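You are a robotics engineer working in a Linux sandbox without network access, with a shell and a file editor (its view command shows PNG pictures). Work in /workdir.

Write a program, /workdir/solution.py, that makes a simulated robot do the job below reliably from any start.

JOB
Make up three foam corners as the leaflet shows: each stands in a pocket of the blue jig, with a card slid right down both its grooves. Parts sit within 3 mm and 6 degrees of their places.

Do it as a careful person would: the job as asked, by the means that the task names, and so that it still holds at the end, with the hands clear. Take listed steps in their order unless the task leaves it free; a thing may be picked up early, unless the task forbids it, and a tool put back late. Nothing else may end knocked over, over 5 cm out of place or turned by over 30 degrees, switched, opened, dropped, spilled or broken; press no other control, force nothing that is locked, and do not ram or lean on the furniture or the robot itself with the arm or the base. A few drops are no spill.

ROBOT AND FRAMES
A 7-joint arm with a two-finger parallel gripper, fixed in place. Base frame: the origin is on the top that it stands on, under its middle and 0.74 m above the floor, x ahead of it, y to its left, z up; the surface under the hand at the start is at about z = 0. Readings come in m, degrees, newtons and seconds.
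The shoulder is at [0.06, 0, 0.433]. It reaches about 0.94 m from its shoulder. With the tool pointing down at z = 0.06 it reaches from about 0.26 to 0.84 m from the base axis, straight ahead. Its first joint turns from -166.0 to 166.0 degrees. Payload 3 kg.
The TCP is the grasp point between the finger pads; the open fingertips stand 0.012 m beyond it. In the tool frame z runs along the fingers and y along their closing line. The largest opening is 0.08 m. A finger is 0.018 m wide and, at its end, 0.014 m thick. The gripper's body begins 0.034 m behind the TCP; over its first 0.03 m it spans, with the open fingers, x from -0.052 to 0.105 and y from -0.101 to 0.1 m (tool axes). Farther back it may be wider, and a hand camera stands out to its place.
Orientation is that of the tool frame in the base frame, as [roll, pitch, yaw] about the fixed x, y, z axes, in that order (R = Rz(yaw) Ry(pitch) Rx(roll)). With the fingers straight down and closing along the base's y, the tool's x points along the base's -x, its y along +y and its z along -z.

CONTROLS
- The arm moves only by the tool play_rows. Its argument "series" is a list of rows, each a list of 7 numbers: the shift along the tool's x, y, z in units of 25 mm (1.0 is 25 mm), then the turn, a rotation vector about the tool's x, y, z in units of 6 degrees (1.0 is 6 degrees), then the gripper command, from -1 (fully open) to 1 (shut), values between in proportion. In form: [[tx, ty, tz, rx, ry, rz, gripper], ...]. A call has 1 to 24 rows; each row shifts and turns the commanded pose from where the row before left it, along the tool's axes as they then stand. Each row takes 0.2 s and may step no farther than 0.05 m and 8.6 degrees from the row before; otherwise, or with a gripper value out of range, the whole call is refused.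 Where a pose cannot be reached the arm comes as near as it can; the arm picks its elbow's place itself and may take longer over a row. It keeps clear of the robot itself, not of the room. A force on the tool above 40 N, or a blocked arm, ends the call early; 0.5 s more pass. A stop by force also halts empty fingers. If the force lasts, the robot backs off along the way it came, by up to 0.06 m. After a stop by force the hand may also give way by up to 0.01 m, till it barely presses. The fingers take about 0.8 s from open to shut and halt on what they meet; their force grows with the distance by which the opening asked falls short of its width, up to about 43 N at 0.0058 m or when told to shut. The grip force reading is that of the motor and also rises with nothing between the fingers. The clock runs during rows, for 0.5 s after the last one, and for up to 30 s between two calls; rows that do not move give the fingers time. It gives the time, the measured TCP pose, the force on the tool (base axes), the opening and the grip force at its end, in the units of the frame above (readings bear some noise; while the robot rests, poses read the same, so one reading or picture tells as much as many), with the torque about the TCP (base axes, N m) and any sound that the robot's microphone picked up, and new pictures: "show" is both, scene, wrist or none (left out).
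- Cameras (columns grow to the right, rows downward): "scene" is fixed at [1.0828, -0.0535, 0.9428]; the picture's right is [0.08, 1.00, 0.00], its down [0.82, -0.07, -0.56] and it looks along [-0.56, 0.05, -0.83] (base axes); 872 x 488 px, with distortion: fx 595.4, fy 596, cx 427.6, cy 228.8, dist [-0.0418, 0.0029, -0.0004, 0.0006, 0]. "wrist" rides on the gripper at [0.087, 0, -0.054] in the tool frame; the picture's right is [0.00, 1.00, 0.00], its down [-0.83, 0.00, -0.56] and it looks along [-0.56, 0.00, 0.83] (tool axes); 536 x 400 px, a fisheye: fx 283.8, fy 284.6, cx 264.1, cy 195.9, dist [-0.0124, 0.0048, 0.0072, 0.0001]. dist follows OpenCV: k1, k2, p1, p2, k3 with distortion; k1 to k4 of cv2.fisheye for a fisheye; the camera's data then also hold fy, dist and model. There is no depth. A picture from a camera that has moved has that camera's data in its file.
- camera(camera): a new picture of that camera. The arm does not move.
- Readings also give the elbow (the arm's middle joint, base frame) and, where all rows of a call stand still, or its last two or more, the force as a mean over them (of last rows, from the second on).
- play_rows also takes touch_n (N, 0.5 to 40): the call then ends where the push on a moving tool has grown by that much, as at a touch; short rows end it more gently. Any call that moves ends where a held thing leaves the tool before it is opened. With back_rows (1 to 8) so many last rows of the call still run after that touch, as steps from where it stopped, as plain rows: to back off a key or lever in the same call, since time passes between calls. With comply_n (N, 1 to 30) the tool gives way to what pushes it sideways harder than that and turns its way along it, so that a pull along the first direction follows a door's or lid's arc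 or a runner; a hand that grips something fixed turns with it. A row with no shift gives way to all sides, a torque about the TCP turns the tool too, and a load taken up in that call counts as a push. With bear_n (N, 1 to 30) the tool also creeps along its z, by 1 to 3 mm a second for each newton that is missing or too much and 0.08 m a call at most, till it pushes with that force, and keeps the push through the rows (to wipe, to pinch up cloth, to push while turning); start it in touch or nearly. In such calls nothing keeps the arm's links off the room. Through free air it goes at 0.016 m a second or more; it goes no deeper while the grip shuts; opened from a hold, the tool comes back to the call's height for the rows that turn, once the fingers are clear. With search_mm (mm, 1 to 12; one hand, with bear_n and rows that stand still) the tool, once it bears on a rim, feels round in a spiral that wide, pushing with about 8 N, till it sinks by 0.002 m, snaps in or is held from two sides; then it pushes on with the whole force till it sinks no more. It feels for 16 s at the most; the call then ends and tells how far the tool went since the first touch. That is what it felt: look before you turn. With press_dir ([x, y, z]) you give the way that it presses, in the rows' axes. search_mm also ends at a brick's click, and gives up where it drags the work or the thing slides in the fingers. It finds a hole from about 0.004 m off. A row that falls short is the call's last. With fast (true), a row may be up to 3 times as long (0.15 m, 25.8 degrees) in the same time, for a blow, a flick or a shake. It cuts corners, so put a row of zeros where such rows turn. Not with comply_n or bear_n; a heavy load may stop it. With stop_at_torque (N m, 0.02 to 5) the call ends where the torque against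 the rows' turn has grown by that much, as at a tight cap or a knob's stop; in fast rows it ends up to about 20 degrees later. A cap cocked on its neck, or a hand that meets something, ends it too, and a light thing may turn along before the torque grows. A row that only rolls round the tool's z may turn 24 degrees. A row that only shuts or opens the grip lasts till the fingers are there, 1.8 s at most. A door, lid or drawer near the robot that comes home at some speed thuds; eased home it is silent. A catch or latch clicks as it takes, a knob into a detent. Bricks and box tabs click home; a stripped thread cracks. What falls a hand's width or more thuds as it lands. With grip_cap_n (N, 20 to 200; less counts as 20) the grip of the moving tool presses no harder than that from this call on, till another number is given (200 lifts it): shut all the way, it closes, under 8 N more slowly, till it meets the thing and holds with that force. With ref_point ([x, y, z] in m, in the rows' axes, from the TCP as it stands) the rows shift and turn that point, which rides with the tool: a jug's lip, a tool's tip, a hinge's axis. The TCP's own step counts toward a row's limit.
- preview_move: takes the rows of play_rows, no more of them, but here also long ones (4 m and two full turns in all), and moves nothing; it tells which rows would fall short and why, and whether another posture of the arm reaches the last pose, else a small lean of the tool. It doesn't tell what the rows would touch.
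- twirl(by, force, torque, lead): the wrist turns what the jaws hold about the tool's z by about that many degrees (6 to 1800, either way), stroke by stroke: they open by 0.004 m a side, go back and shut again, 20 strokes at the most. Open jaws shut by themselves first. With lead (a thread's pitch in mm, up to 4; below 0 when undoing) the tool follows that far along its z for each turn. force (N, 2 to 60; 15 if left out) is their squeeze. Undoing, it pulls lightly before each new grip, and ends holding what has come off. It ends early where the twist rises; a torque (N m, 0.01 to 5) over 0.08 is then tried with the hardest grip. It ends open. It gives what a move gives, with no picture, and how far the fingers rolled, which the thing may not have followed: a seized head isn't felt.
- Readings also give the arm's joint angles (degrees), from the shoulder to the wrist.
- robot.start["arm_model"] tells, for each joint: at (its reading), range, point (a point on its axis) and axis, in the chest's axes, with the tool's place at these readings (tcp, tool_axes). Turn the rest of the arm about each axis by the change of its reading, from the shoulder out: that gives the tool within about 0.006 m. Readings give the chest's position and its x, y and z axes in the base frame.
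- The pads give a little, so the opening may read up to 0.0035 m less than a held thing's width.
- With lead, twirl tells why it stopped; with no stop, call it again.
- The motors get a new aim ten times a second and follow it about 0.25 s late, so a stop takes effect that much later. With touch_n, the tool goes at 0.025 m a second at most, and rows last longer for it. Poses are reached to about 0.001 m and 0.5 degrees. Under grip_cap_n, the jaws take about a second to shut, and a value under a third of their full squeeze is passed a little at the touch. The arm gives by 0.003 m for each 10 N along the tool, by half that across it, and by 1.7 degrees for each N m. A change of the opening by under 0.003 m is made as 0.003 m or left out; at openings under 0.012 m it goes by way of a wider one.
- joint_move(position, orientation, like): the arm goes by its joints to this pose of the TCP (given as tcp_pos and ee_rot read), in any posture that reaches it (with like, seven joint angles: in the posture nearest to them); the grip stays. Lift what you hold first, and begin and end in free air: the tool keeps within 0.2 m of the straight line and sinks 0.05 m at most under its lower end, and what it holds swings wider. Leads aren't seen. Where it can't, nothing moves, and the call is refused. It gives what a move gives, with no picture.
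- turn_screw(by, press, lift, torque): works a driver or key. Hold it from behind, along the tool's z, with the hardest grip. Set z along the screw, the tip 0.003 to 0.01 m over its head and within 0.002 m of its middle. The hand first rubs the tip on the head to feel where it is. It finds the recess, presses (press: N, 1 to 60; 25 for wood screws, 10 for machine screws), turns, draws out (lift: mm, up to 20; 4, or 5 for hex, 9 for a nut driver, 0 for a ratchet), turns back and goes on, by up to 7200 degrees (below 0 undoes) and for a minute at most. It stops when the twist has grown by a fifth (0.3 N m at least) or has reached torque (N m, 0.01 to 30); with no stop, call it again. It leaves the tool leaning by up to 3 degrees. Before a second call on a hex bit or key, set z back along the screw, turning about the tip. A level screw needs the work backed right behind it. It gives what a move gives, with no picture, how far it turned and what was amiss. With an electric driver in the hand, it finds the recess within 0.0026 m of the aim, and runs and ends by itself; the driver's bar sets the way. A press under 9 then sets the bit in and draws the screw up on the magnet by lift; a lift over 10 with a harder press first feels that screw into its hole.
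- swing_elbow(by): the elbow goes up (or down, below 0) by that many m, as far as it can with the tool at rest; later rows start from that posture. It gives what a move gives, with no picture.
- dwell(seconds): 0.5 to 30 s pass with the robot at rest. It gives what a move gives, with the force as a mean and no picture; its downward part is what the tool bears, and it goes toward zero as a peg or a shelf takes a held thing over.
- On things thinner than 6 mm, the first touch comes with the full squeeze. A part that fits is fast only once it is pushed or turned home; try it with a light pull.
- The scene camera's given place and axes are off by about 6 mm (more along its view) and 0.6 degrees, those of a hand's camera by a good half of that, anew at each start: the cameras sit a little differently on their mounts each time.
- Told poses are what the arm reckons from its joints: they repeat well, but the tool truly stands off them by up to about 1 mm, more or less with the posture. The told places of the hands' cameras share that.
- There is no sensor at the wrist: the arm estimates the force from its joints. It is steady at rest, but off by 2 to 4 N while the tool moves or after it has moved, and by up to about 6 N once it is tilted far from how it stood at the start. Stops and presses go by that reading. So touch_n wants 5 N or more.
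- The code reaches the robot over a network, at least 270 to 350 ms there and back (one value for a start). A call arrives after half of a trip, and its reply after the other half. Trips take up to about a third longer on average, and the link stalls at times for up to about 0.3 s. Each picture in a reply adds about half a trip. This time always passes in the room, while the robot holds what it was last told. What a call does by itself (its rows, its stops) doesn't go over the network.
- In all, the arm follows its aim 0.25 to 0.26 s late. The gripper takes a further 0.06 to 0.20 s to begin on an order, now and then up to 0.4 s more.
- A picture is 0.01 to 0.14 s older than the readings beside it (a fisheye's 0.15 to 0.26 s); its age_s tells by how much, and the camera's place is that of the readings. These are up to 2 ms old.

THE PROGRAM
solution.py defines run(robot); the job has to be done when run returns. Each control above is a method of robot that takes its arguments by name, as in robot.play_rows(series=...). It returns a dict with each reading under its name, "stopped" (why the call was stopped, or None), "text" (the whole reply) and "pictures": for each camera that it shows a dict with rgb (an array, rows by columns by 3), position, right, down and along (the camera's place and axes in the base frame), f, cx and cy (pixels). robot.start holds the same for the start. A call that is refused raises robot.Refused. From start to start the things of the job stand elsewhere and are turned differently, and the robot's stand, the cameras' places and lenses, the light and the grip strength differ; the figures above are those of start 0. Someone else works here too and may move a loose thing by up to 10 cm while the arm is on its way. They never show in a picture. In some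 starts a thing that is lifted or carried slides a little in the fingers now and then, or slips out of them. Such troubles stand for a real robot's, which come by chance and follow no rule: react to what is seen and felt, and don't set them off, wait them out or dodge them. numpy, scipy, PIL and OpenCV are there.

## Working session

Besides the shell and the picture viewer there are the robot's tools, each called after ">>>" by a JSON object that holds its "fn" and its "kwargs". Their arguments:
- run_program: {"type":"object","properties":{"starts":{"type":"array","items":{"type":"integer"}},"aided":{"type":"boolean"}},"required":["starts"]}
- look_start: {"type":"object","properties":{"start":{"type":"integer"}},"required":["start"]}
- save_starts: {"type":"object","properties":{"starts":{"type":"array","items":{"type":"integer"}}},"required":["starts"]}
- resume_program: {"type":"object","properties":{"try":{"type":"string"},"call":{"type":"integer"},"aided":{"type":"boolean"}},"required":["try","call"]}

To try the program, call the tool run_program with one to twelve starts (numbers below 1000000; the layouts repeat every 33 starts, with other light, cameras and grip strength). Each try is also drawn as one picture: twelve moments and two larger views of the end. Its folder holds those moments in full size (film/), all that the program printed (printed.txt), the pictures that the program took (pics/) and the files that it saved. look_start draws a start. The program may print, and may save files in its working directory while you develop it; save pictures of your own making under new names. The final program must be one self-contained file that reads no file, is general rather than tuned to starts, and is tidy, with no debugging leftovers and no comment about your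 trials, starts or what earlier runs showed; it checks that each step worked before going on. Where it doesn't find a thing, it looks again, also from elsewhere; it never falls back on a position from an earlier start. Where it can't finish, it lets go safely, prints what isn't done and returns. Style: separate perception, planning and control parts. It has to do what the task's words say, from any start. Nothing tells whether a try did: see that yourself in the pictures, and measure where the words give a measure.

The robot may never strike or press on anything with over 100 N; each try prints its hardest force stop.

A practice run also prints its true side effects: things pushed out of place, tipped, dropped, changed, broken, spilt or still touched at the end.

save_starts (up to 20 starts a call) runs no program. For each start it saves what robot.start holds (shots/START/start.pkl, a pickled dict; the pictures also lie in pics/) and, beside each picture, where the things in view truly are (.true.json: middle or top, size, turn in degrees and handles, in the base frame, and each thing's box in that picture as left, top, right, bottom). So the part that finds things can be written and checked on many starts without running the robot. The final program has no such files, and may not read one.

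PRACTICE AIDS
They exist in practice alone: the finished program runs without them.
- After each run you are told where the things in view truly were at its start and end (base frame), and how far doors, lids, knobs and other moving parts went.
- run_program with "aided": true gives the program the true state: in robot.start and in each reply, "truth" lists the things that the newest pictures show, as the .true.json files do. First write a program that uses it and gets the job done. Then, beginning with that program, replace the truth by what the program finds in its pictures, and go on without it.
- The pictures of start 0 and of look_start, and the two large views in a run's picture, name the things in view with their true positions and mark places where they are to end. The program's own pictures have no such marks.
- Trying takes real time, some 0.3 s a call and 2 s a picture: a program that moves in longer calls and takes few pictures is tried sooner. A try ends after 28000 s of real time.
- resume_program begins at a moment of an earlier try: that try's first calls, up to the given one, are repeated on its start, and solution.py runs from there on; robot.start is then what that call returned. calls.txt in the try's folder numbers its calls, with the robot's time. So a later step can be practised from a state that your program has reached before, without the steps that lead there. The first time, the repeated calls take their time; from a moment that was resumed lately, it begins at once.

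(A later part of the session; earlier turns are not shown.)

```bash
cd /workdir; cat src/c_find.py
```

```text
def doubts(across, height, lean, yaw):
    """Six figures of doubt about a pose, from millimetres and degrees."""
    return np.array([across * MM, across * MM, height * MM, lean, lean, yaw])


class Kind:
    """How a kind of thing is looked for: by the outline of its main face, of one colour, at one height."""

    def __init__(self, solid, colour, outline, level, foot, yaws, lean):
        self.solid, self.colour, self.outline = solid, colour, np.array(outline) * MM
        self.level, self.foot, self.yaws, self.lean = level * MM, foot * MM, yaws, lean


def rectangle(length, width):
    return [(-length / 2, -width / 2), (length / 2, -width / 2), (length / 2, width / 2), (-length / 2, width / 2)]


FOAMS = Kind(FOAM, "white", [(-45, -45), (-25, -45), (-25, 25), (45, 25), (45, 45), (-45, 45)],
             105, 5, range(0, 360, 6), 3.0)
JIGS = Kind(JIG, "blue", rectangle(345, 120), 14, 0, range(0, 180, 3), 0.1)
STANDS = Kind(STAND, "wood", rectangle(170, 170), 6, 0, range(0, 90, 4), 0.1)
WORKSPACE = np.array([[-0.25, -0.85], [1.1, 0.85]])


def plan_pixels(view, level, area, cell):
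    """The pixels of a grid on a level plane, and which of them the picture covers."""
    xs, ys = (np.arange(area[0][i], area[1][i], cell) for i in (0, 1))
    pixels = view.project(np.dstack([*np.meshgrid(xs, ys), np.full((len(ys), len(xs)), level)]))
    return pixels, view.frames(pixels, 2)


def outline_candidates(view, kind, area, count):
    """Poses where the kind's colour fills its outline and an edge runs round it, the best first."""
    cell = 3 * MM
    half = int(np.linalg.norm(kind.outline, axis=1).max() / cell) + 6
    pixels, covered = plan_pixels(view, kind.level, area, cell)
    colour = np.pad(view.sample(view.colour(kind.colour), pixels) * covered, half).astype(np.float32)
    flat = view.sample(view.image, pixels)
    dx, dy = (np.pad(cv2.Sobel(flat, cv2.CV_32F, *order, scale=1 / 8) * covered[..., None],
                     ((half, half), (half, half), (0, 0))) for order in ((1, 0), (0, 1)))
    xx, xy, yy = (dx * dx).sum(axis=2), (dx * dy).sum(axis=2), (dy * dy).sum(axis=2)
    best, turns = np.zeros(covered.shape, np.float32), np.zeros(covered.shape)

    def mean_under(image, mask):
        return cv2.matchTemplate(image, (mask / mask.sum()).astype(np.float32), cv2.TM_CCORR)

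    for yaw in kind.yaws:
        corners = np.round((kind.outline @ turn(UP, yaw)[:2, :2].T / cell + half) * 16).astype(np.int32)
        inside, *lines = np.zeros((3, 2 * half + 1, 2 * half + 1), np.uint8)
        cv2.fillPoly(inside, [corners], 1, shift=4)
        for i, (a, b) in enumerate(zip(corners, np.roll(corners, -1, axis=0))):
            cv2.line(lines[i % 2], a.tolist(), b.tolist(), 1, shift=4)
        c, s = float(np.cos(np.radians(yaw))), float(np.sin(np.radians(yaw)))
        slopes = [np.sqrt(np.abs(a * a * xx + 2 * a * b * xy + b * b * yy)) for a, b in ((-s, c), (c, s))]
        edges = 0
        for line, across, along in zip(lines, slopes, slopes[::-1]):
            strength = np.maximum(across - 1.2 * along - 1, 0)
            edges = edges + mean_under(cv2.GaussianBlur(strength / (strength + 5), (0, 0), 0.8), line) / 2
        filled = mean_under(colour, cv2.erode(inside, np.ones((3, 3), np.uint8)))
        if kind.solid is not FOAM:
            edges = edges + 0.4 * (filled - mean_under(colour, cv2.dilate(inside, np.ones((9, 9), np.uint8)) - inside))
        score = edges * ramp(filled, 0.1, 0.7)
        turns[score > best] = yaw
        best = np.maximum(best, score)
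    found = []
    while len(found) < count and best.max() > 0.1:
        row, column = np.unravel_index(best.argmax(), best.shape)
        found.append(level_pose(area[0][0] + column * cell, area[0][1] + row * cell, kind.foot, turns[row, column]))
        cv2.circle(best, (int(column), int(row)), 8, 0, -1)
    return found


def likeness(view, solid, pose, others=()):
    """From 0 to 1: how well the picture shows that thing at that pose."""
    edges, count = edge_support(view, solid, pose, others)
    colours = colour_support(view, solid, pose, others)[0]
    return edges * ramp(colours, 0.3, 0.7) * ramp(count / len(solid.edge_points), 0.03, 0.14)


def stands_on_table(view, solid, pose):
    """Whether table or board shows round a thing's foot."""
    radius = np.abs(solid.corners[:, :2]).max(axis=0) * 1.15 + 20 * MM
    angles = np.radians(np.arange(0, 360, 10))
    ring = np.clip(np.c_[np.cos(angles), np.sin(angles)] * 1.3, -1, 1) * radius
    points = transform(pose, np.c_[ring, np.zeros(len(ring))])
    pixels = view.project(points[view.sees(points, [(solid, pose)])])
    return np.sum(view.sample(view.colour("table") + view.colour("wood"), pixels)) > max(0.25 * len(pixels), 3)


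def locate(view, solid, guess, doubt, others=(), ranges=None, pivot=np.eye(4)):
    """A thing's pose near a guess, and its likeness there."""
    starts = [guess] + (search_nearby(view, solid, guess, ranges, others, pivot) if ranges else [])
    fits = [fit_edges([view], solid, start, doubt, others, prior=guess)[0] for start in starts]
    merits = [likeness(view, solid, pose, others) for pose in fits]
    best = int(np.argmax(merits)) if max(merits) > merits[0] + 0.05 else 0
    return fits[best], merits[best]


def slide_ranges(across, yaw, step=1.5):
    return {0: (across * MM, step * MM), 1: (across * MM, step * MM), 5: (yaw, step * 1.3)}


def cards_in(stand, slots):
    return [(CARD, stand @ SLOTS[i]) for i in slots]


def cards_show(view, stand, slots, others=()):
    """From 0 to 1: how much kraft shows where the cards in these slots of a stand would be."""
    cards = cards_in(stand, slots)
    shares, counts = np.array([colour_support(view, *card, [*others, (STAND, stand), *cards[:i], *cards[i + 1:]])
                               for i, card in enumerate(cards)]).T
    return ramp((shares @ counts + 8) / (counts.sum() + 10), -0.1, 0.75)


def find_things(view, kind, area=WORKSPACE, others=(), tries=6, slots=()):
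    """Things of a kind that stand upright within an area: (pose, likeness), the best first."""
    height_doubt = 2.0 if view.calibrated else 8.0
    doubt = doubts(10, height_doubt, max(kind.lean, height_doubt / 8), 6)
    found = []
    for candidate in outline_candidates(view, kind, area, tries):
        if kind is FOAMS and any(apart(candidate, pose)[0] < 0.06 and merit > 0.7 for pose, merit in found):
            continue
        for yaw in {JIG: (0, 180), STAND: (0, 90)}.get(kind.solid, (0,)):
            guess = candidate @ level_pose(0, 0, 0, yaw)
            if stands_on_table(view, kind.solid, guess):
                pose, merit = locate(view, kind.solid, guess, doubt, [*others, *cards_in(guess, slots)],
                                     slide_ranges(9, 6, 2.2))
                found.append((pose, merit * (cards_show(view, pose, slots, others) if slots else 1)))
    distinct = []
    for pose, merit in sorted(found, key=lambda item: -item[1]):
        better = [(kind.solid, other) for other, _ in distinct]
        if gap([(kind.solid, pose)], [*better, *others]) > -8 * MM:
            distinct.append((pose, likeness(view, FOAM, pose, [*others, *better]) if kind is FOAMS else merit))
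    return sorted(distinct, key=lambda item: -item[1])


def table_beyond(view, stand, way):
    """How far the table shows free from the middle of the stand in a direction."""
    lengths, sideways = np.arange(0.1, 0.32, 0.005), np.cross(UP, way)
    points = np.array([stand[:3, 3] + np.outer(lengths, way) + side * sideways for side in (-0.03, 0, 0.03)])
    seen = view.sees(points.reshape(-1, 3), [(STAND, stand), *cards_in(stand, range(len(SLOTS)))])
    table = (view.sample(view.colour("table"), view.project(points)) - 0.4) * seen.reshape(3, -1)
    return lengths[np.cumsum(table.sum(axis=0)).argmax()]


def fit_held_corner(view, foam):
    """A held corner's pose, wherever it has slid between the pads; None if it doesn't show."""
    for across, swing, step in ((10, 12, 1.5), (22, 40, 2.5)):
        ranges = {0: (across * MM, step * MM), 2: (across * MM, step * MM), 4: (swing, step)}
        pose, merit = locate(view, FOAM, foam, doubts(across / 2, across / 2, swing / 4, 2), (), ranges,
                             inverse(foam) @ view.tool)
        if merit > 0.65:
            break
    return pose if merit > 0.4 else None


def strip_along(view, start, end, before):
    """The picture, free of its tint, on a strip from before one point to another: half a pixel a sample."""
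    first, last = view.project(np.array([start, end]))
    way = unit(last - first)
    along, across = np.arange(-before, np.linalg.norm(last - first), 0.5), np.arange(-14, 14.1, 0.5)
    pixels = first + along[:, None, None] * way + across[None, :, None] * way[::-1] * [1, -1]
    return view.sample(view.image, pixels) / np.exp(view.cast), pixels


def ridge_of(values, distance):
    """How far each value of a strip exceeds those at a distance on either side of it."""
    return values - np.maximum(np.roll(values, distance, axis=1), np.roll(values, -distance, axis=1))


def line_start(ridge, pixels, least):
    """The pixel where a thin line begins that runs on to the strip's end; None if there is no such line."""
    column = np.maximum(ridge[len(ridge) // 2:], 0).mean(axis=0).argmax()
    if not 8 <= column < ridge.shape[1] - 8:
        return None
    strength = ridge[:, column - 4:column + 5].max(axis=1)
    present = strength > least
    row = int((np.cumsum(~present) - np.cumsum(present)).argmax())
    if present[row:].mean() < 0.6 or not 8 <= row < len(ridge) - 30:
        return None
    rising = np.clip(strength[row - 8:row + 8] / np.median(strength[row + 6:row + 24]), 0, 1)
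    weights = np.maximum(ridge[row + 4:row + 40, column - 8:column + 9], 0).sum(axis=0)
    middle = weights @ pixels[row + 7, column - 8:column + 9] / weights.sum()
    return middle + (0.5 - rising.sum()) * (pixels[1, 0] - pixels[0, 0])


def card_tip(view, card):
    """The pixel of the near low corner of a card in the fingers, which is seen edge on."""
    strip, pixels = strip_along(view, *transform(card, [CARD_TIP, (CARD_TIP + CARD_SHOULDER) / 2]), 40)
    return line_start(ridge_of(np.maximum(strip[..., 0] - strip[..., 2], 0), 13), pixels, 9)


def card_heel(view, card):
    """The pixel of the far top corner of a card in the fingers."""
    strip, pixels = strip_along(view, *transform(card, [CARD_HEEL, CARD_SHOULDER]), 14)
    levels = np.log(strip + 8)
    brown, dark = ridge_of(levels[..., 0] - levels[..., 2], 10), ridge_of(-levels[..., 1], 10)
    return line_start(np.minimum(np.maximum(brown, 0.4 * dark), 0.3), pixels, 0.12)


def fit_held_card(view, card):
    """A held card's pose, shifted so that its corners lie where the picture shows them; None if it doesn't show."""
    tip, heel = card_tip(view, card), card_heel(view, card)
    if tip is None:
        return None

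    def misses(shift, heel):
        shown = view.project(transform(card, np.array([CARD_TIP, CARD_HEEL]) + shift * MM))
        sliding = [shift[2], 2.5] if heel is None else [shift[2] / 6, shown[1, 1] - heel[1]]
        return np.r_[(shown[0] - tip) / 0.4, shift[:2] / [1.5, 3], sliding]

    fits = [least_squares(misses, np.zeros(3), args=[pixel]) for pixel in (None, heel)]
    return card @ make_pose(min(fits, key=lambda fit: fit.cost).x * MM)


def card_stands_proud(view, foam, groove):
    """How far the card in a groove stands above its place; None if no card shows there."""
    heights = np.arange(30, 170) * MM
    points = np.array([[[x * MM, MM, z] for z in heights] for x in (-8, -4, 0, 4, 8)])
    pixels = view.project(transform(foam @ GROOVES[groove], points))
    kraft = (view.sample(view.colour("kraft"), pixels) * view.frames(pixels)).mean(axis=0) - 0.5
    if kraft[(heights > 0.06) & (heights < 0.075)].mean() < 0.2:
        return None
    return heights[np.cumsum(kraft).argmax()] - CARD_HEIGHT


class Eyes:
    """Takes pictures and knows how the hand's camera sits."""

    def __init__(self, arm, start):
        wrist, scene = start["pictures"]["wrist"], start["pictures"]["scene"]
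        self.arm = arm
        self.mount, self.mount_error = inverse(arm.tool) @ camera_pose(wrist), None
        rows, columns = wrist["rgb"].shape[:2]
        self.wrist_cast = colour_cast(wrist["rgb"][int(0.92 * rows):, columns // 3:2 * columns // 3])
        self.scene_cast = colour_cast(scene["rgb"])

    def wrist(self):
        picture = self.arm.picture("wrist")
        tool = make_pose(self.arm.tool[:3, 3], camera_pose(picture)[:3, :3] @ self.mount[:3, :3].T)
        return View(picture, self.wrist_cast, tool @ self.mount, self.mount_error, tool, self.arm.opening)

    def scene(self):
        picture = self.arm.picture("scene")
        return View(picture, self.scene_cast, camera_pose(picture), tool=self.arm.tool, opening=self.arm.opening)

    def calibrate(self, views, sightings):
        """Fit the mount's error to views of the jig from several sides; gives the jig's pose."""
        mount_doubt, jig_doubt = doubts(5, 8, 0.5, 0.5), doubts(20, 0.3, 0.1, 5)
        level = level_pose(*sightings[0][:2, 3], 0, yaw_of(sightings[0]))

        def misses(values):
            error, jig = step_pose(values[:6] * mount_doubt), level @ step_pose(values[6:] * jig_doubt)
            return np.concatenate([step_between(jig, view.told @ error @ inverse(view.pose) @ seen)
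                                   / doubts(0.7, 1, 0.5, 0.3) for view, seen in zip(views, sightings)] + [values])

        values = least_squares(misses, np.zeros(12), loss="soft_l1").x
        for view in views:
            view.pose = view.told @ step_pose(values[:6] * mount_doubt)
        jig, self.mount_error = fit_edges(views, JIG, level @ step_pose(values[6:] * jig_doubt), jig_doubt,
                                          mount_doubt=mount_doubt, prior=level)
        return jig
```

```bash
cd /workdir; cat src/d_plan.py src/e_control.py
```

```text
# ======================================================================================
# Planning
# ======================================================================================

HAND_DOWN = np.diag([-1.0, 1.0, -1.0])
TRAVEL_HEIGHT, CARRY_HEIGHT, SEARCH_HEIGHT = 0.19, 0.225, 0.32
INNER_RADIUS, CARD_RADIUS = 0.36, 0.33
FOAM_GRIP_DEPTH, CARD_GRIP_DEPTHS = 11 * MM, (8 * MM, 5 * MM, 2 * MM)
FOAM_OPENING, CARD_OPENING = 46 * MM, 22 * MM
LEAST_SPARE = 3 * MM


class Reach:
    """What the arm can reach, from the arm's own model."""

    def __init__(self, start):
        model = start["arm_model"]
        points, along = np.array(model["point"]), np.array(model["tool_axes"])[2]
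        self.shoulder = np.array(start["chest position"]) + points[0] @ np.array(start["chest axes"])
        self.stretch = np.linalg.norm(points[3] - points[0]) + np.linalg.norm(points[4] - points[3])
        hand = np.array(model["tcp"]) - points[4]
        self.hand_length = abs(hand @ along)
        self.wrist_offset = np.sqrt(hand @ hand - self.hand_length ** 2)
        self.roll_range = -np.array(model["range"][6])[::-1]

    def spare(self, tool):
        """How much farther the arm could stretch at this pose of the tool."""
        back = self.shoulder - (tool[:3, 3] - self.hand_length * tool[:3, 2])
        height = back @ tool[:3, 2]
        return self.stretch - np.hypot(height, np.linalg.norm(back - height * tool[:3, 2]) - self.wrist_offset)

    def radius(self, pose):
        return np.linalg.norm((pose[:3, 3] - self.shoulder)[:2])

    def bearing(self, position):
        return np.degrees(np.arctan2(position[1] - self.shoulder[1], position[0] - self.shoulder[0]))

    def at_radius(self, tool, radius):
        return shifted(tool, unit((tool[:3, 3] - self.shoulder) * [1, 1, 0]) * (radius - self.radius(tool)))

    def kept_out(self, tool, radius=INNER_RADIUS):
        """The pose, moved away from the robot's body if it lies inside the radius."""
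        return self.at_radius(tool, max(radius, self.radius(tool)))

    def within(self, tool):
        """The pose, drawn in towards the robot as far as the arm needs to reach it."""
        while self.spare(tool) < LEAST_SPARE and self.radius(tool) > INNER_RADIUS:
            tool = self.at_radius(tool, self.radius(tool) - 3 * MM)
        return tool

    def split(self, tool):
        """A tool's turn as its lean from straight down and its heading, counted as the last joint counts it."""
        axis = np.cross(-UP, tool[:3, 2])
        lean = axis / max(np.linalg.norm(axis), 1e-12) * angle_between(-UP, tool[:3, 2])
        upright = make_pose(axes=Rotation.from_rotvec(-lean, degrees=True).as_matrix() @ tool[:3, :3] @ HAND_DOWN)
        middle = self.roll_range.mean() + self.bearing(tool[:3, 3])
        return lean, middle + (yaw_of(upright) - middle + 180) % 360 - 180

    def roll_spare(self, tool):
        """About how many degrees the last joint stands from its nearer stop."""
        roll = self.split(tool)[1] - self.bearing(tool[:3, 3])
        return min(roll - self.roll_range[0], self.roll_range[1] - roll)

    def upright_place(self, tool):
        """The pose, moved to where the upper arm stands upright, so that it can roll without swinging the hand."""
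        return shifted(self.at_radius(at_height(tool, 0.4), 0.54), self.hand_length * (tool[:3, 2] + UP))

    def plain_posture(self, tool):
        """Rough joint angles for a pose, with the elbow straight up."""
        bearing = self.bearing(tool[:3, 3])
        return np.array([bearing, 0, 0, 120, 0, 60, bearing - self.split(tool)[1]])

    def path(self, start, goal, stride, turn_stride=8.0):
        """Poses along the straight line, the hand turning the way round that keeps its last joint in range."""
        (lean0, yaw0), (lean1, yaw1) = self.split(start), self.split(goal)
        if apart(start, goal)[1] < 20:
            yaw1 = yaw0 + (yaw1 - yaw0 + 180) % 360 - 180
        swing = np.hypot(np.linalg.norm(lean1 - lean0), yaw1 - yaw0) * 1.1
        count = int(max(1, np.ceil(apart(start, goal)[0] / stride), np.ceil(swing / turn_stride)))
        least = min(self.radius(start), self.radius(goal), INNER_RADIUS) - MM
        return [self.kept_out(make_pose(start[:3, 3] + part * (goal[:3, 3] - start[:3, 3]),
                                        Rotation.from_rotvec(lean0 + part * (lean1 - lean0), degrees=True).as_matrix()
                                        @ turn(UP, yaw0 + part * (yaw1 - yaw0)) @ HAND_DOWN), least)
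                for part in np.arange(1, count + 1) / count]


def backed_off(tool, distance):
    return tool @ make_pose((0, 0, -distance))


def at_height(pose, height):
    return shifted(pose, (height - pose[2, 3]) * UP)


def viewpoint(reach, mount, target, heading, height, slope=60):
    """A pose of the tool at a height from which the hand's camera looks down a slope at a point, along a heading."""
    natural = np.degrees(np.arcsin(mount[2, 2]))
    outward = heading + (reach.bearing(target) - heading + 180) % 360 - 180
    options = itertools.product(np.linspace(heading, outward, 7), range(slope, 14, -7))
    for way, tilt in sorted(options, key=lambda option: abs(option[0] - heading) - 2 * option[1]):
        upright = turn(UP, way) @ HAND_DOWN
        axes = turn(upright[:, 1], tilt - natural) @ upright
        sight, tool = axes @ mount[:3, 2], make_pose(target - axes @ mount[:3, 3], axes)
        tool = reach.kept_out(shifted(tool, sight * (height - tool[2, 3]) / sight[2]))
        if reach.spare(tool) > 0.015 and reach.roll_spare(tool) > 15:
            return tool
    raise Trouble("that place is too far away to look at")


def low_points(parts):
    points = np.vstack([transform(pose, np.vstack([solid.edge_points, solid.skin])) for solid, pose in parts])
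    return points[points[:, 2] < max(0.16, points[:, 2].min() + MM)]


def gap(parts, things):
    """The least gap between some parts and some things, both lists of (shape, pose)."""
    points = low_points(parts)
    return min([solid.distance(transform(inverse(pose), points)).min() for solid, pose in things], default=1.0)


def clearance(parts, things):
    """The least gap between some parts and the things or the table."""
    return min(gap(parts, things), low_points(parts)[:, 2].min() - 6 * MM)


def whole_hand(tool, opening):
    return hand_parts(tool, opening) + [(HAND_FITTINGS, tool)]


class Grasp:
    """A pinch on a corner's wall. With a skew the corner swings square to the pads as they shut."""

    def __init__(self, wall, side, along, pitch, skew):
        self.choice = wall, side, along, pitch, skew
        self.wall, self.pitch, self.skew = wall, pitch, skew
        way = np.array([[1.0, 0, 0], [0, -1.0, 0]][wall])
        point = np.array([[-45, 35, 0], [-35, 45, 0]][wall]) * MM + along * way + (FOAM_HEIGHT - FOAM_GRIP_DEPTH) * UP
        closing = np.cross(-UP, side * way)
        axes = turn(closing, pitch) @ np.c_[side * way, closing, -UP]
        self.tool = make_pose(point, turn(way, skew) @ axes)
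        self.held = inverse(make_pose(point, axes))
        self.cost = abs(pitch) + 2.5 * abs(skew) + 0.4 * abs(along - 56 * MM) / MM + 3 * (side < 0)
        self.upright = abs(pitch) <= 10


GRASPS = sorted((Grasp(*choice) for choice in itertools.product(
    (0, 1), (1, -1), np.array([49, 56, 63]) * MM, range(-45, 46, 5), range(-40, 41, 5))), key=lambda g: g.cost)


def grasp_fits(reach, grasp, foam, things):
    tool = foam @ grasp.tool
    if reach.spare(tool) < LEAST_SPARE or reach.roll_spare(tool) < 20:
        return False
    way_in = [backed_off(tool, d) for d in (0, 0.012, 0.024)]
    return (all(clearance(whole_hand(pose, FOAM_OPENING), [(FOAM, foam)]) > 2 * MM for pose in way_in)
            and clearance(whole_hand(foam @ inverse(grasp.held), WALL + 3 * MM), [(FOAM, foam)]) > 1 * MM
            and all(clearance(whole_hand(pose, FOAM_OPENING), things) > 4 * MM for pose in way_in[::2]))


def can_seat(reach, tool, things):
    """Whether the tool can take this pose to stand a corner in the jig."""
    return (angle_between(tool[:3, 2], -UP) < 25 and reach.roll_spare(tool) > 15 and reach.spare(tool) > 0.015
            and gap(whole_hand(tool, FOAM_OPENING), things) > 2 * MM)


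def plan_grasp(reach, foam, seat, things):
    """The best grasp of a corner, if possible one that serves to stand it in its seat too; None if there is none."""
    best = None
    for grasp in GRASPS:
        if best and grasp.cost >= best[0]:
            break
        tool, placing = foam @ grasp.tool, seat @ inverse(grasp.held)
        if reach.spare(tool) < LEAST_SPARE:
            continue
        direct = grasp.upright and reach.roll_spare(placing) > 20 and reach.spare(placing) > 0.02
        cost = grasp.cost + 0.2 * max(0, 70 - reach.roll_spare(tool)) + 0.5 * max(0, 0.02 - reach.spare(tool)) / MM
        cramp = 0.2 * max(0, 70 - reach.roll_spare(placing)) + 0.5 * max(0, 0.34 - reach.radius(placing)) / MM
        cost += min(cramp, 29) if direct else 30
        if (not best or cost < best[0]) and grasp_fits(reach, grasp, foam, things):
            best = cost, grasp


def plan_resting_place(reach, foam, held, landmarks, things):
    """A free place within easy reach, among the landmarks, where a held corner can be stood to be taken anew."""
    corners = np.array([pose[:2, 3] for pose in landmarks])
    weights = np.array([w for w in itertools.product(range(7), repeat=len(corners)) if sum(w) == 6]) / 6
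    options = []
    for (x, y), swing in itertools.product(weights @ corners, (0, -30, 30, -60, 60)):
        place = level_pose(x, y, 6 * MM, yaw_of(foam) + swing)
        tool = place @ inverse(held)
        if reach.radius(place) < 0.76 and reach.spare(tool) > 0.02 and reach.roll_spare(tool) > 20:
            options.append((apart(place, foam)[0] + abs(swing) * MM, place, tool))
    for _, place, tool in sorted(options, key=lambda option: option[0]):
        if gap([(FOAM, place)], things) > 25 * MM and clearance(whole_hand(tool, FOAM_OPENING), things) > 6 * MM:
            return place
    return None


def plan_stand_shift(reach, stand, slots, free_table, things):
    """How to draw the stand away from the robot's body, across its slots, so that the hand gets at the cards."""
    shift, away = 0.0, away_from_robot(reach, stand)
    while shift < free_table - 0.065 and gap([(STAND, shifted(stand, (shift + 5 * MM) * away))], things) > 4 * MM:
        if min(reach.radius(shifted(stand, shift * away) @ SLOTS[slot]) for slot in slots) > CARD_RADIUS:
            break
        shift += 5 * MM
    return shift * away


def away_from_robot(reach, stand):
    across = stand[:3, 1] * [1, 1, 0]
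    return across * np.sign(across @ (stand[:3, 3] - reach.shoulder))


def plan_card_grasp(reach, card, things):
    """The pose of the tool that pinches a card's top, and the card in the tool's frame, its x towards the camera."""
    options = []
    for flip, depth in itertools.product((0, 180), CARD_GRIP_DEPTHS):
        held = inverse(make_pose((0, 0, CARD_HEIGHT - depth), np.diag([1.0, -1.0, -1.0])))
        tool = card @ level_pose(0, 0, 0, flip) @ inverse(held)
        room = min(gap(whole_hand(tool, CARD_OPENING), things), 3 * MM)
        options.append((20 * room / MM + depth / MM + 0.2 * min(reach.roll_spare(tool), 90), tool, held))
    return max(options, key=lambda option: option[0])[1:]

# ======================================================================================
# Control
# ======================================================================================

ROW_SHIFT, ROW_TURN, ROWS_A_CALL, FULL_OPENING = 25 * MM, 6.0, 24, 80 * MM
FOAM_SQUEEZE, CARD_SQUEEZE, TOUCH = 25, 200, 8


class Arm:
    """Moves the tool through poses and keeps the newest readings."""

    def __init__(self, robot, reach):
        self.robot, self.reach = robot, reach
        self._read(robot.start)
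        self.aim, self.asked_opening = self.tool, self.opening

    def _read(self, reply):
        self.reply, self.opening = reply, reply["gripper_width"]
        self.tool = make_pose(reply["tcp_pos"], Rotation.from_euler("xyz", reply["ee_rot"], degrees=True).as_matrix())

    def _rows(self, poses):
        grip = float(np.clip(1 - 2 * self.asked_opening / FULL_OPENING, -1, 1))
        return [[*(step[:3] / ROW_SHIFT).tolist(), *(step[3:] / ROW_TURN).tolist(), grip]
                for step in map(step_between, [self.aim] + poses, poses)]

    def _play(self, poses, **options):
        """Play rows through the poses; gives why that ended early, or None."""
        for first in range(0, len(poses), ROWS_A_CALL):
            part = poses[first:first + ROWS_A_CALL]
            self._read(self.robot.play_rows(series=self._rows(part), **options))
            distance, angle = apart(part[-1], self.tool)
            if self.reply["stopped"] or distance > 8 * MM or angle > 3 or "out of reach" in self.reply["text"]:
                self.aim = self.tool
                return self.reply["stopped"] or "the arm fell short"
            self.aim = part[-1] @ step_pose(0.3 * step_between(part[-1], self.tool))
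        return None

    def move(self, *goals, stride=40 * MM):
        """Go through the poses on straight lines, with a short halt at each."""
        poses = []
        for start, goal in zip((self.aim,) + goals, goals):
            distance, angle = apart(start, goal)
            if distance > 0.05 * MM or angle > 0.05:
                poses += poses[-1:] + self.reach.path(start, goal, stride)
        stop = self._play(poses)
        if stop:
            raise Trouble(stop)

    def travel(self, goal, height=TRAVEL_HEIGHT):
        """Up to a height that clears the things, across, and down to the goal."""
        above, over = (self.reach.within(self.reach.kept_out(at_height(pose, max(height, pose[2, 3]))))
                       for pose in (self.aim, goal))
        if self.reach.radius(self.aim) < INNER_RADIUS or self._wound():
            self.move(above)
            self._raise_elbow()
            if self._wound():
                self.straighten()
            above = self.aim
        self.move(above, over, goal)
        self._raise_elbow()

    def feel(self, goal, stride=4 * MM, touch=TOUCH):
        """Creep to a pose; gives how far short of it something stops the tool twice over."""
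        short = np.inf
        while True:
            start = self.aim
            stop = self._play(self.reach.path(start, goal, stride), touch_n=touch)
            before, short = short, apart(self.tool, goal)[0]
            if not stop or short < 1.5 * MM or before - short < 2 * MM:
                return short
            self._play([shifted(self.aim, 3 * MM * unit(start[:3, 3] - goal[:3, 3]))])

    def _wound(self):
        """Whether the upper arm or the forearm has rolled far round, as they do near the robot's body."""
        _, _, upper_arm, _, forearm = self.reply["joint angles"][:5]
        return abs(upper_arm) > 60 or abs(forearm) > 90

    def _raise_elbow(self):
        _, shoulder, upper_arm = self.reply["joint angles"][:3]
        if abs(upper_arm) > 20 and abs(shoulder) > 5:
            self._read(self.robot.swing_elbow(by=0.3))

    def straighten(self):
        """Go by the joints to the plain posture, high over the table."""
        pose = self.reach.upright_place(self.aim)
        with contextlib.suppress(Trouble):
            self.move(pose)
        self._raise_elbow()
        angles = Rotation.from_matrix(pose[:3, :3]).as_euler("xyz", degrees=True)
        with contextlib.suppress(self.robot.Refused):
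            self._read(self.robot.joint_move(position=pose[:3, 3].tolist(), orientation=angles.tolist(),
                                             like=self.reach.plain_posture(pose).tolist()))
        self.aim = self.tool

    def open(self, width):
        if width != self.asked_opening:
            self.asked_opening = width
            self._play([self.aim] * 2)

    def pinch(self, force):
        self.asked_opening = 0.0
        self._play([self.aim] * 2, grip_cap_n=force)

    def picture(self, camera):
        self._play([self.aim], show=camera)
        return self.reply["pictures"][camera]
```

```bash
cd /workdir; cat src/f_scout.py
```

```text
# ======================================================================================
# Keeping track of the things
# ======================================================================================

SURE, LIKELY, POSSIBLE = 0.68, 0.55, 0.35


def around(pose, radius):
    return pose[:2, 3] + np.array([[-radius], [radius]])


def levelled(pose):
    return level_pose(*pose[:2, 3], 0, yaw_of(pose))


class World:
    """What is known of where the things are."""

    def __init__(self):
        self.jig = self.stand = None
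        self.loose, self.vacated, self.seated, self.faced = [], [], {}, set()
        self.stocked = set(range(len(SLOTS)))

    def things(self, *but):
        """The known things as (shape, pose), without those at the given poses."""
        things = [(JIG, self.jig), (STAND, self.stand)]
        things += [(FOAM, pose) for pose in [*self.loose, *self.seated.values()]]
        things += [(CARD, self.seated[pocket] @ GROOVES[groove]) for pocket, groove in self.faced]
        things += [] if self.stand is None else cards_in(self.stand, self.stocked)
        return [(solid, pose) for solid, pose in things if pose is not None and all(pose is not b for b in but)]

    def faced_at(self, pocket):
        return {pair for pair in self.faced if pair[0] == pocket}

    def seat(self, pocket):
        return self.jig @ POCKETS[pocket]

    def landmarks(self):
        return [pose for pose in (self.jig, self.stand, *self.loose, *self.vacated) if pose is not None]


class Scout:
    """Moves the hand's camera about to find the things, and notes them in the world."""

    def __init__(self, arm, reach, eyes, world):
        self.arm, self.reach, self.eyes, self.world = arm, reach, eyes, world

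    def look_at(self, pose, swing=0, height=SEARCH_HEIGHT, slope=60):
        """A view of a place, along the line from the robot turned by the swing."""
        heading = self.reach.bearing(pose[:3, 3]) + swing
        self.arm.travel(viewpoint(self.reach, self.eyes.mount, pose[:3, 3], heading, height, slope), height)
        return self.eyes.wrist()

    def overviews(self):
        """Views of the whole table from both cameras, with the arm at one place after another."""
        known = self.world.landmarks() or [self.arm.tool]
        middle = np.mean([self.reach.bearing(pose[:3, 3]) for pose in known])
        for bearing, radius in ((0, 0.6), (35, 0.45), (-35, 0.65), (0, 0.8)):
            place = make_pose(self.reach.shoulder * [1, 1, 0] + turn(UP, middle + bearing)[:, 0] * radius)
            yield self.look_at(place, height=0.42)
            yield self.eyes.scene()

    def seek(self, find, hints, name):
        """Look at each hint, then at whatever the views from elsewhere suggest, till the thing shows clearly."""
        suggested = (pose for view in self.overviews() for pose, merit in find(view, WORKSPACE)[:2] if merit > POSSIBLE)
        tried = []
        for hint in itertools.chain(hints, suggested):
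            looks = sum(apart(hint, other)[0] < 0.05 for other in tried)
            if looks < 3 and self.reach.radius(hint) < 1.0:
                tried.append(hint)
                view = self.look_at(hint, (0, 70, -70)[looks])
                clear = [pose for pose, merit in find(view, around(hint, 0.25))
                         if merit > (LIKELY if looks == 2 else SURE)]
                if clear:
                    return clear, view
        raise Trouble(f"{name} is nowhere to be seen")

    def survey(self):
        """Find the jig, learn from it how the hand's camera sits, and find the stand and the corners."""
        first = self.eyes.scene()
        self.arm.move(at_height(self.arm.aim, max(self.arm.aim[2, 3], SEARCH_HEIGHT)))
        rough = self.seek(self.jigs, [pose for pose, _ in self.jigs(first, WORKSPACE)[:1]], "the jig")[0][0]
        views, sightings = [], []
        for swing, height in ((-60, 0.26), (20, 0.19), (100, 0.26), (170, 0.19), (-20, 0.26), (60, 0.19)):
            if len(views) < 4:
                axes = turn(UP, self.reach.bearing(rough[:3, 3]) + swing) @ HAND_DOWN
                self.arm.travel(self.reach.kept_out(make_pose([*rough[:2, 3], height], axes)))
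                view = self.eyes.wrist()
                for jig, merit in self.jigs(view, around(rough, 0.25))[:1]:
                    if merit > SURE and all(apart(jig, other)[0] < 0.025 for other in sightings[-1:]):
                        views, sightings = views + [view], sightings + [jig]
                    elif merit > SURE:
                        views, sightings, rough = [view], [jig], jig
        if len(views) < 3:
            raise Trouble("the jig doesn't show from enough sides")
        self.world.jig = self.eyes.calibrate(views, sightings)
        self.world.loose = [pose for pose, merit in self.corners(first, WORKSPACE) if merit > SURE][:len(POCKETS)]
        self.find_stand([pose for pose, merit in self.stands(first, WORKSPACE)[:1] if merit > POSSIBLE])

    def jigs(self, view, area):
        return find_things(view, JIGS, area, tries=6 if area is WORKSPACE else 2)

    def stands(self, view, area):
        others = [thing for thing in self.world.things(self.world.stand) if thing[0] is not CARD]
        return find_things(view, STANDS, area, others, slots=self.world.stocked)

    def corners(self, view, area):
        return find_things(view, FOAMS, area, self.world.things(*self.world.loose), 16 if area is WORKSPACE else 10)

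    def find_stand(self, hints):
        """Find the stand, turned so that its slots keep their numbers; gives the view that shows it."""
        found, view = self.seek(self.stands, hints, "the card stand")
        before, stand = self.world.stand, levelled(found[0])
        if before is not None and apart(before, stand)[1] > 90:
            stand = stand @ level_pose(0, 0, 0, 180)
        self.world.stand = stand
        return view

    def find_jig(self):
        """Find the jig anew, and let the corners in it follow."""
        world = self.world
        jig = levelled(self.seek(self.jigs, [world.jig], "the jig")[0][0])
        world.seated = {pocket: jig @ inverse(world.jig) @ foam for pocket, foam in world.seated.items()}
        world.jig = jig

    def find_corners(self):
        """Find loose corners; gives those just seen, the nearest first."""
        world = self.world
        found, _ = self.seek(self.corners, sorted(world.loose, key=self.reach.radius), "a loose corner")
        unseen = [pose for pose in world.loose if all(apart(pose, other)[0] > 0.12 for other in found)]
        world.loose = (found + unseen)[:len(POCKETS) - len(world.seated)]
        return sorted(found[:len(world.loose)], key=self.reach.radius)

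    def confirm(self, view, solid, pose, doubt, held=(), least=LIKELY):
        """The pose of a known thing as a view shows it; None if it isn't there."""
        others = [*self.world.things(pose), *held]
        pose, merit = locate(view, solid, pose if solid is FOAM else levelled(pose), doubt, others, slide_ranges(2 * doubt[0] / MM, 4))
        return pose if merit > least else None

    def inspect(self, pocket):
        """Look into a seated corner; gives its offset from its place and how far each card in it stands proud."""
        world = self.world
        foam = world.seated[pocket]
        facing = yaw_of(foam) + 135 - self.reach.bearing(foam[:3, 3])
        for aside in (0, 25, -25):
            view = self.look_at(shifted(foam, 0.05 * UP), facing + aside, TRAVEL_HEIGHT, 50)
            jig = self.confirm(view, JIG, world.jig, doubts(3, 1, 0.2, 1), least=POSSIBLE)
            if jig is None:
                self.find_jig()
                raise Trouble("the jig wasn't where it had been")
            world.jig, seat = jig, jig @ POCKETS[pocket]
            foam = world.seated[pocket] = seat @ levelled(inverse(seat) @ foam)
            seen = self.confirm(view, FOAM, foam, doubts(3, 0.2, 0.1, 3))
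            if seen is None:
                continue
            offset = step_between(seat, seen)
            prouds = {groove: card_stands_proud(view, seen, groove) for groove in range(len(GROOVES))}
            faced = {(pocket, groove) for groove, proud in prouds.items() if proud is not None}
            if np.abs(offset[:2]).max() < 7 * MM and (faced == world.faced_at(pocket) or aside < 0):
                world.seated[pocket], world.faced = seen, world.faced - world.faced_at(pocket) | faced
                return offset, {groove: prouds[groove] for _, groove in faced}
        world.faced -= world.faced_at(pocket)
        world.loose.insert(0, world.seated.pop(pocket))
        raise Trouble("the corner doesn't stand in its pocket")
```

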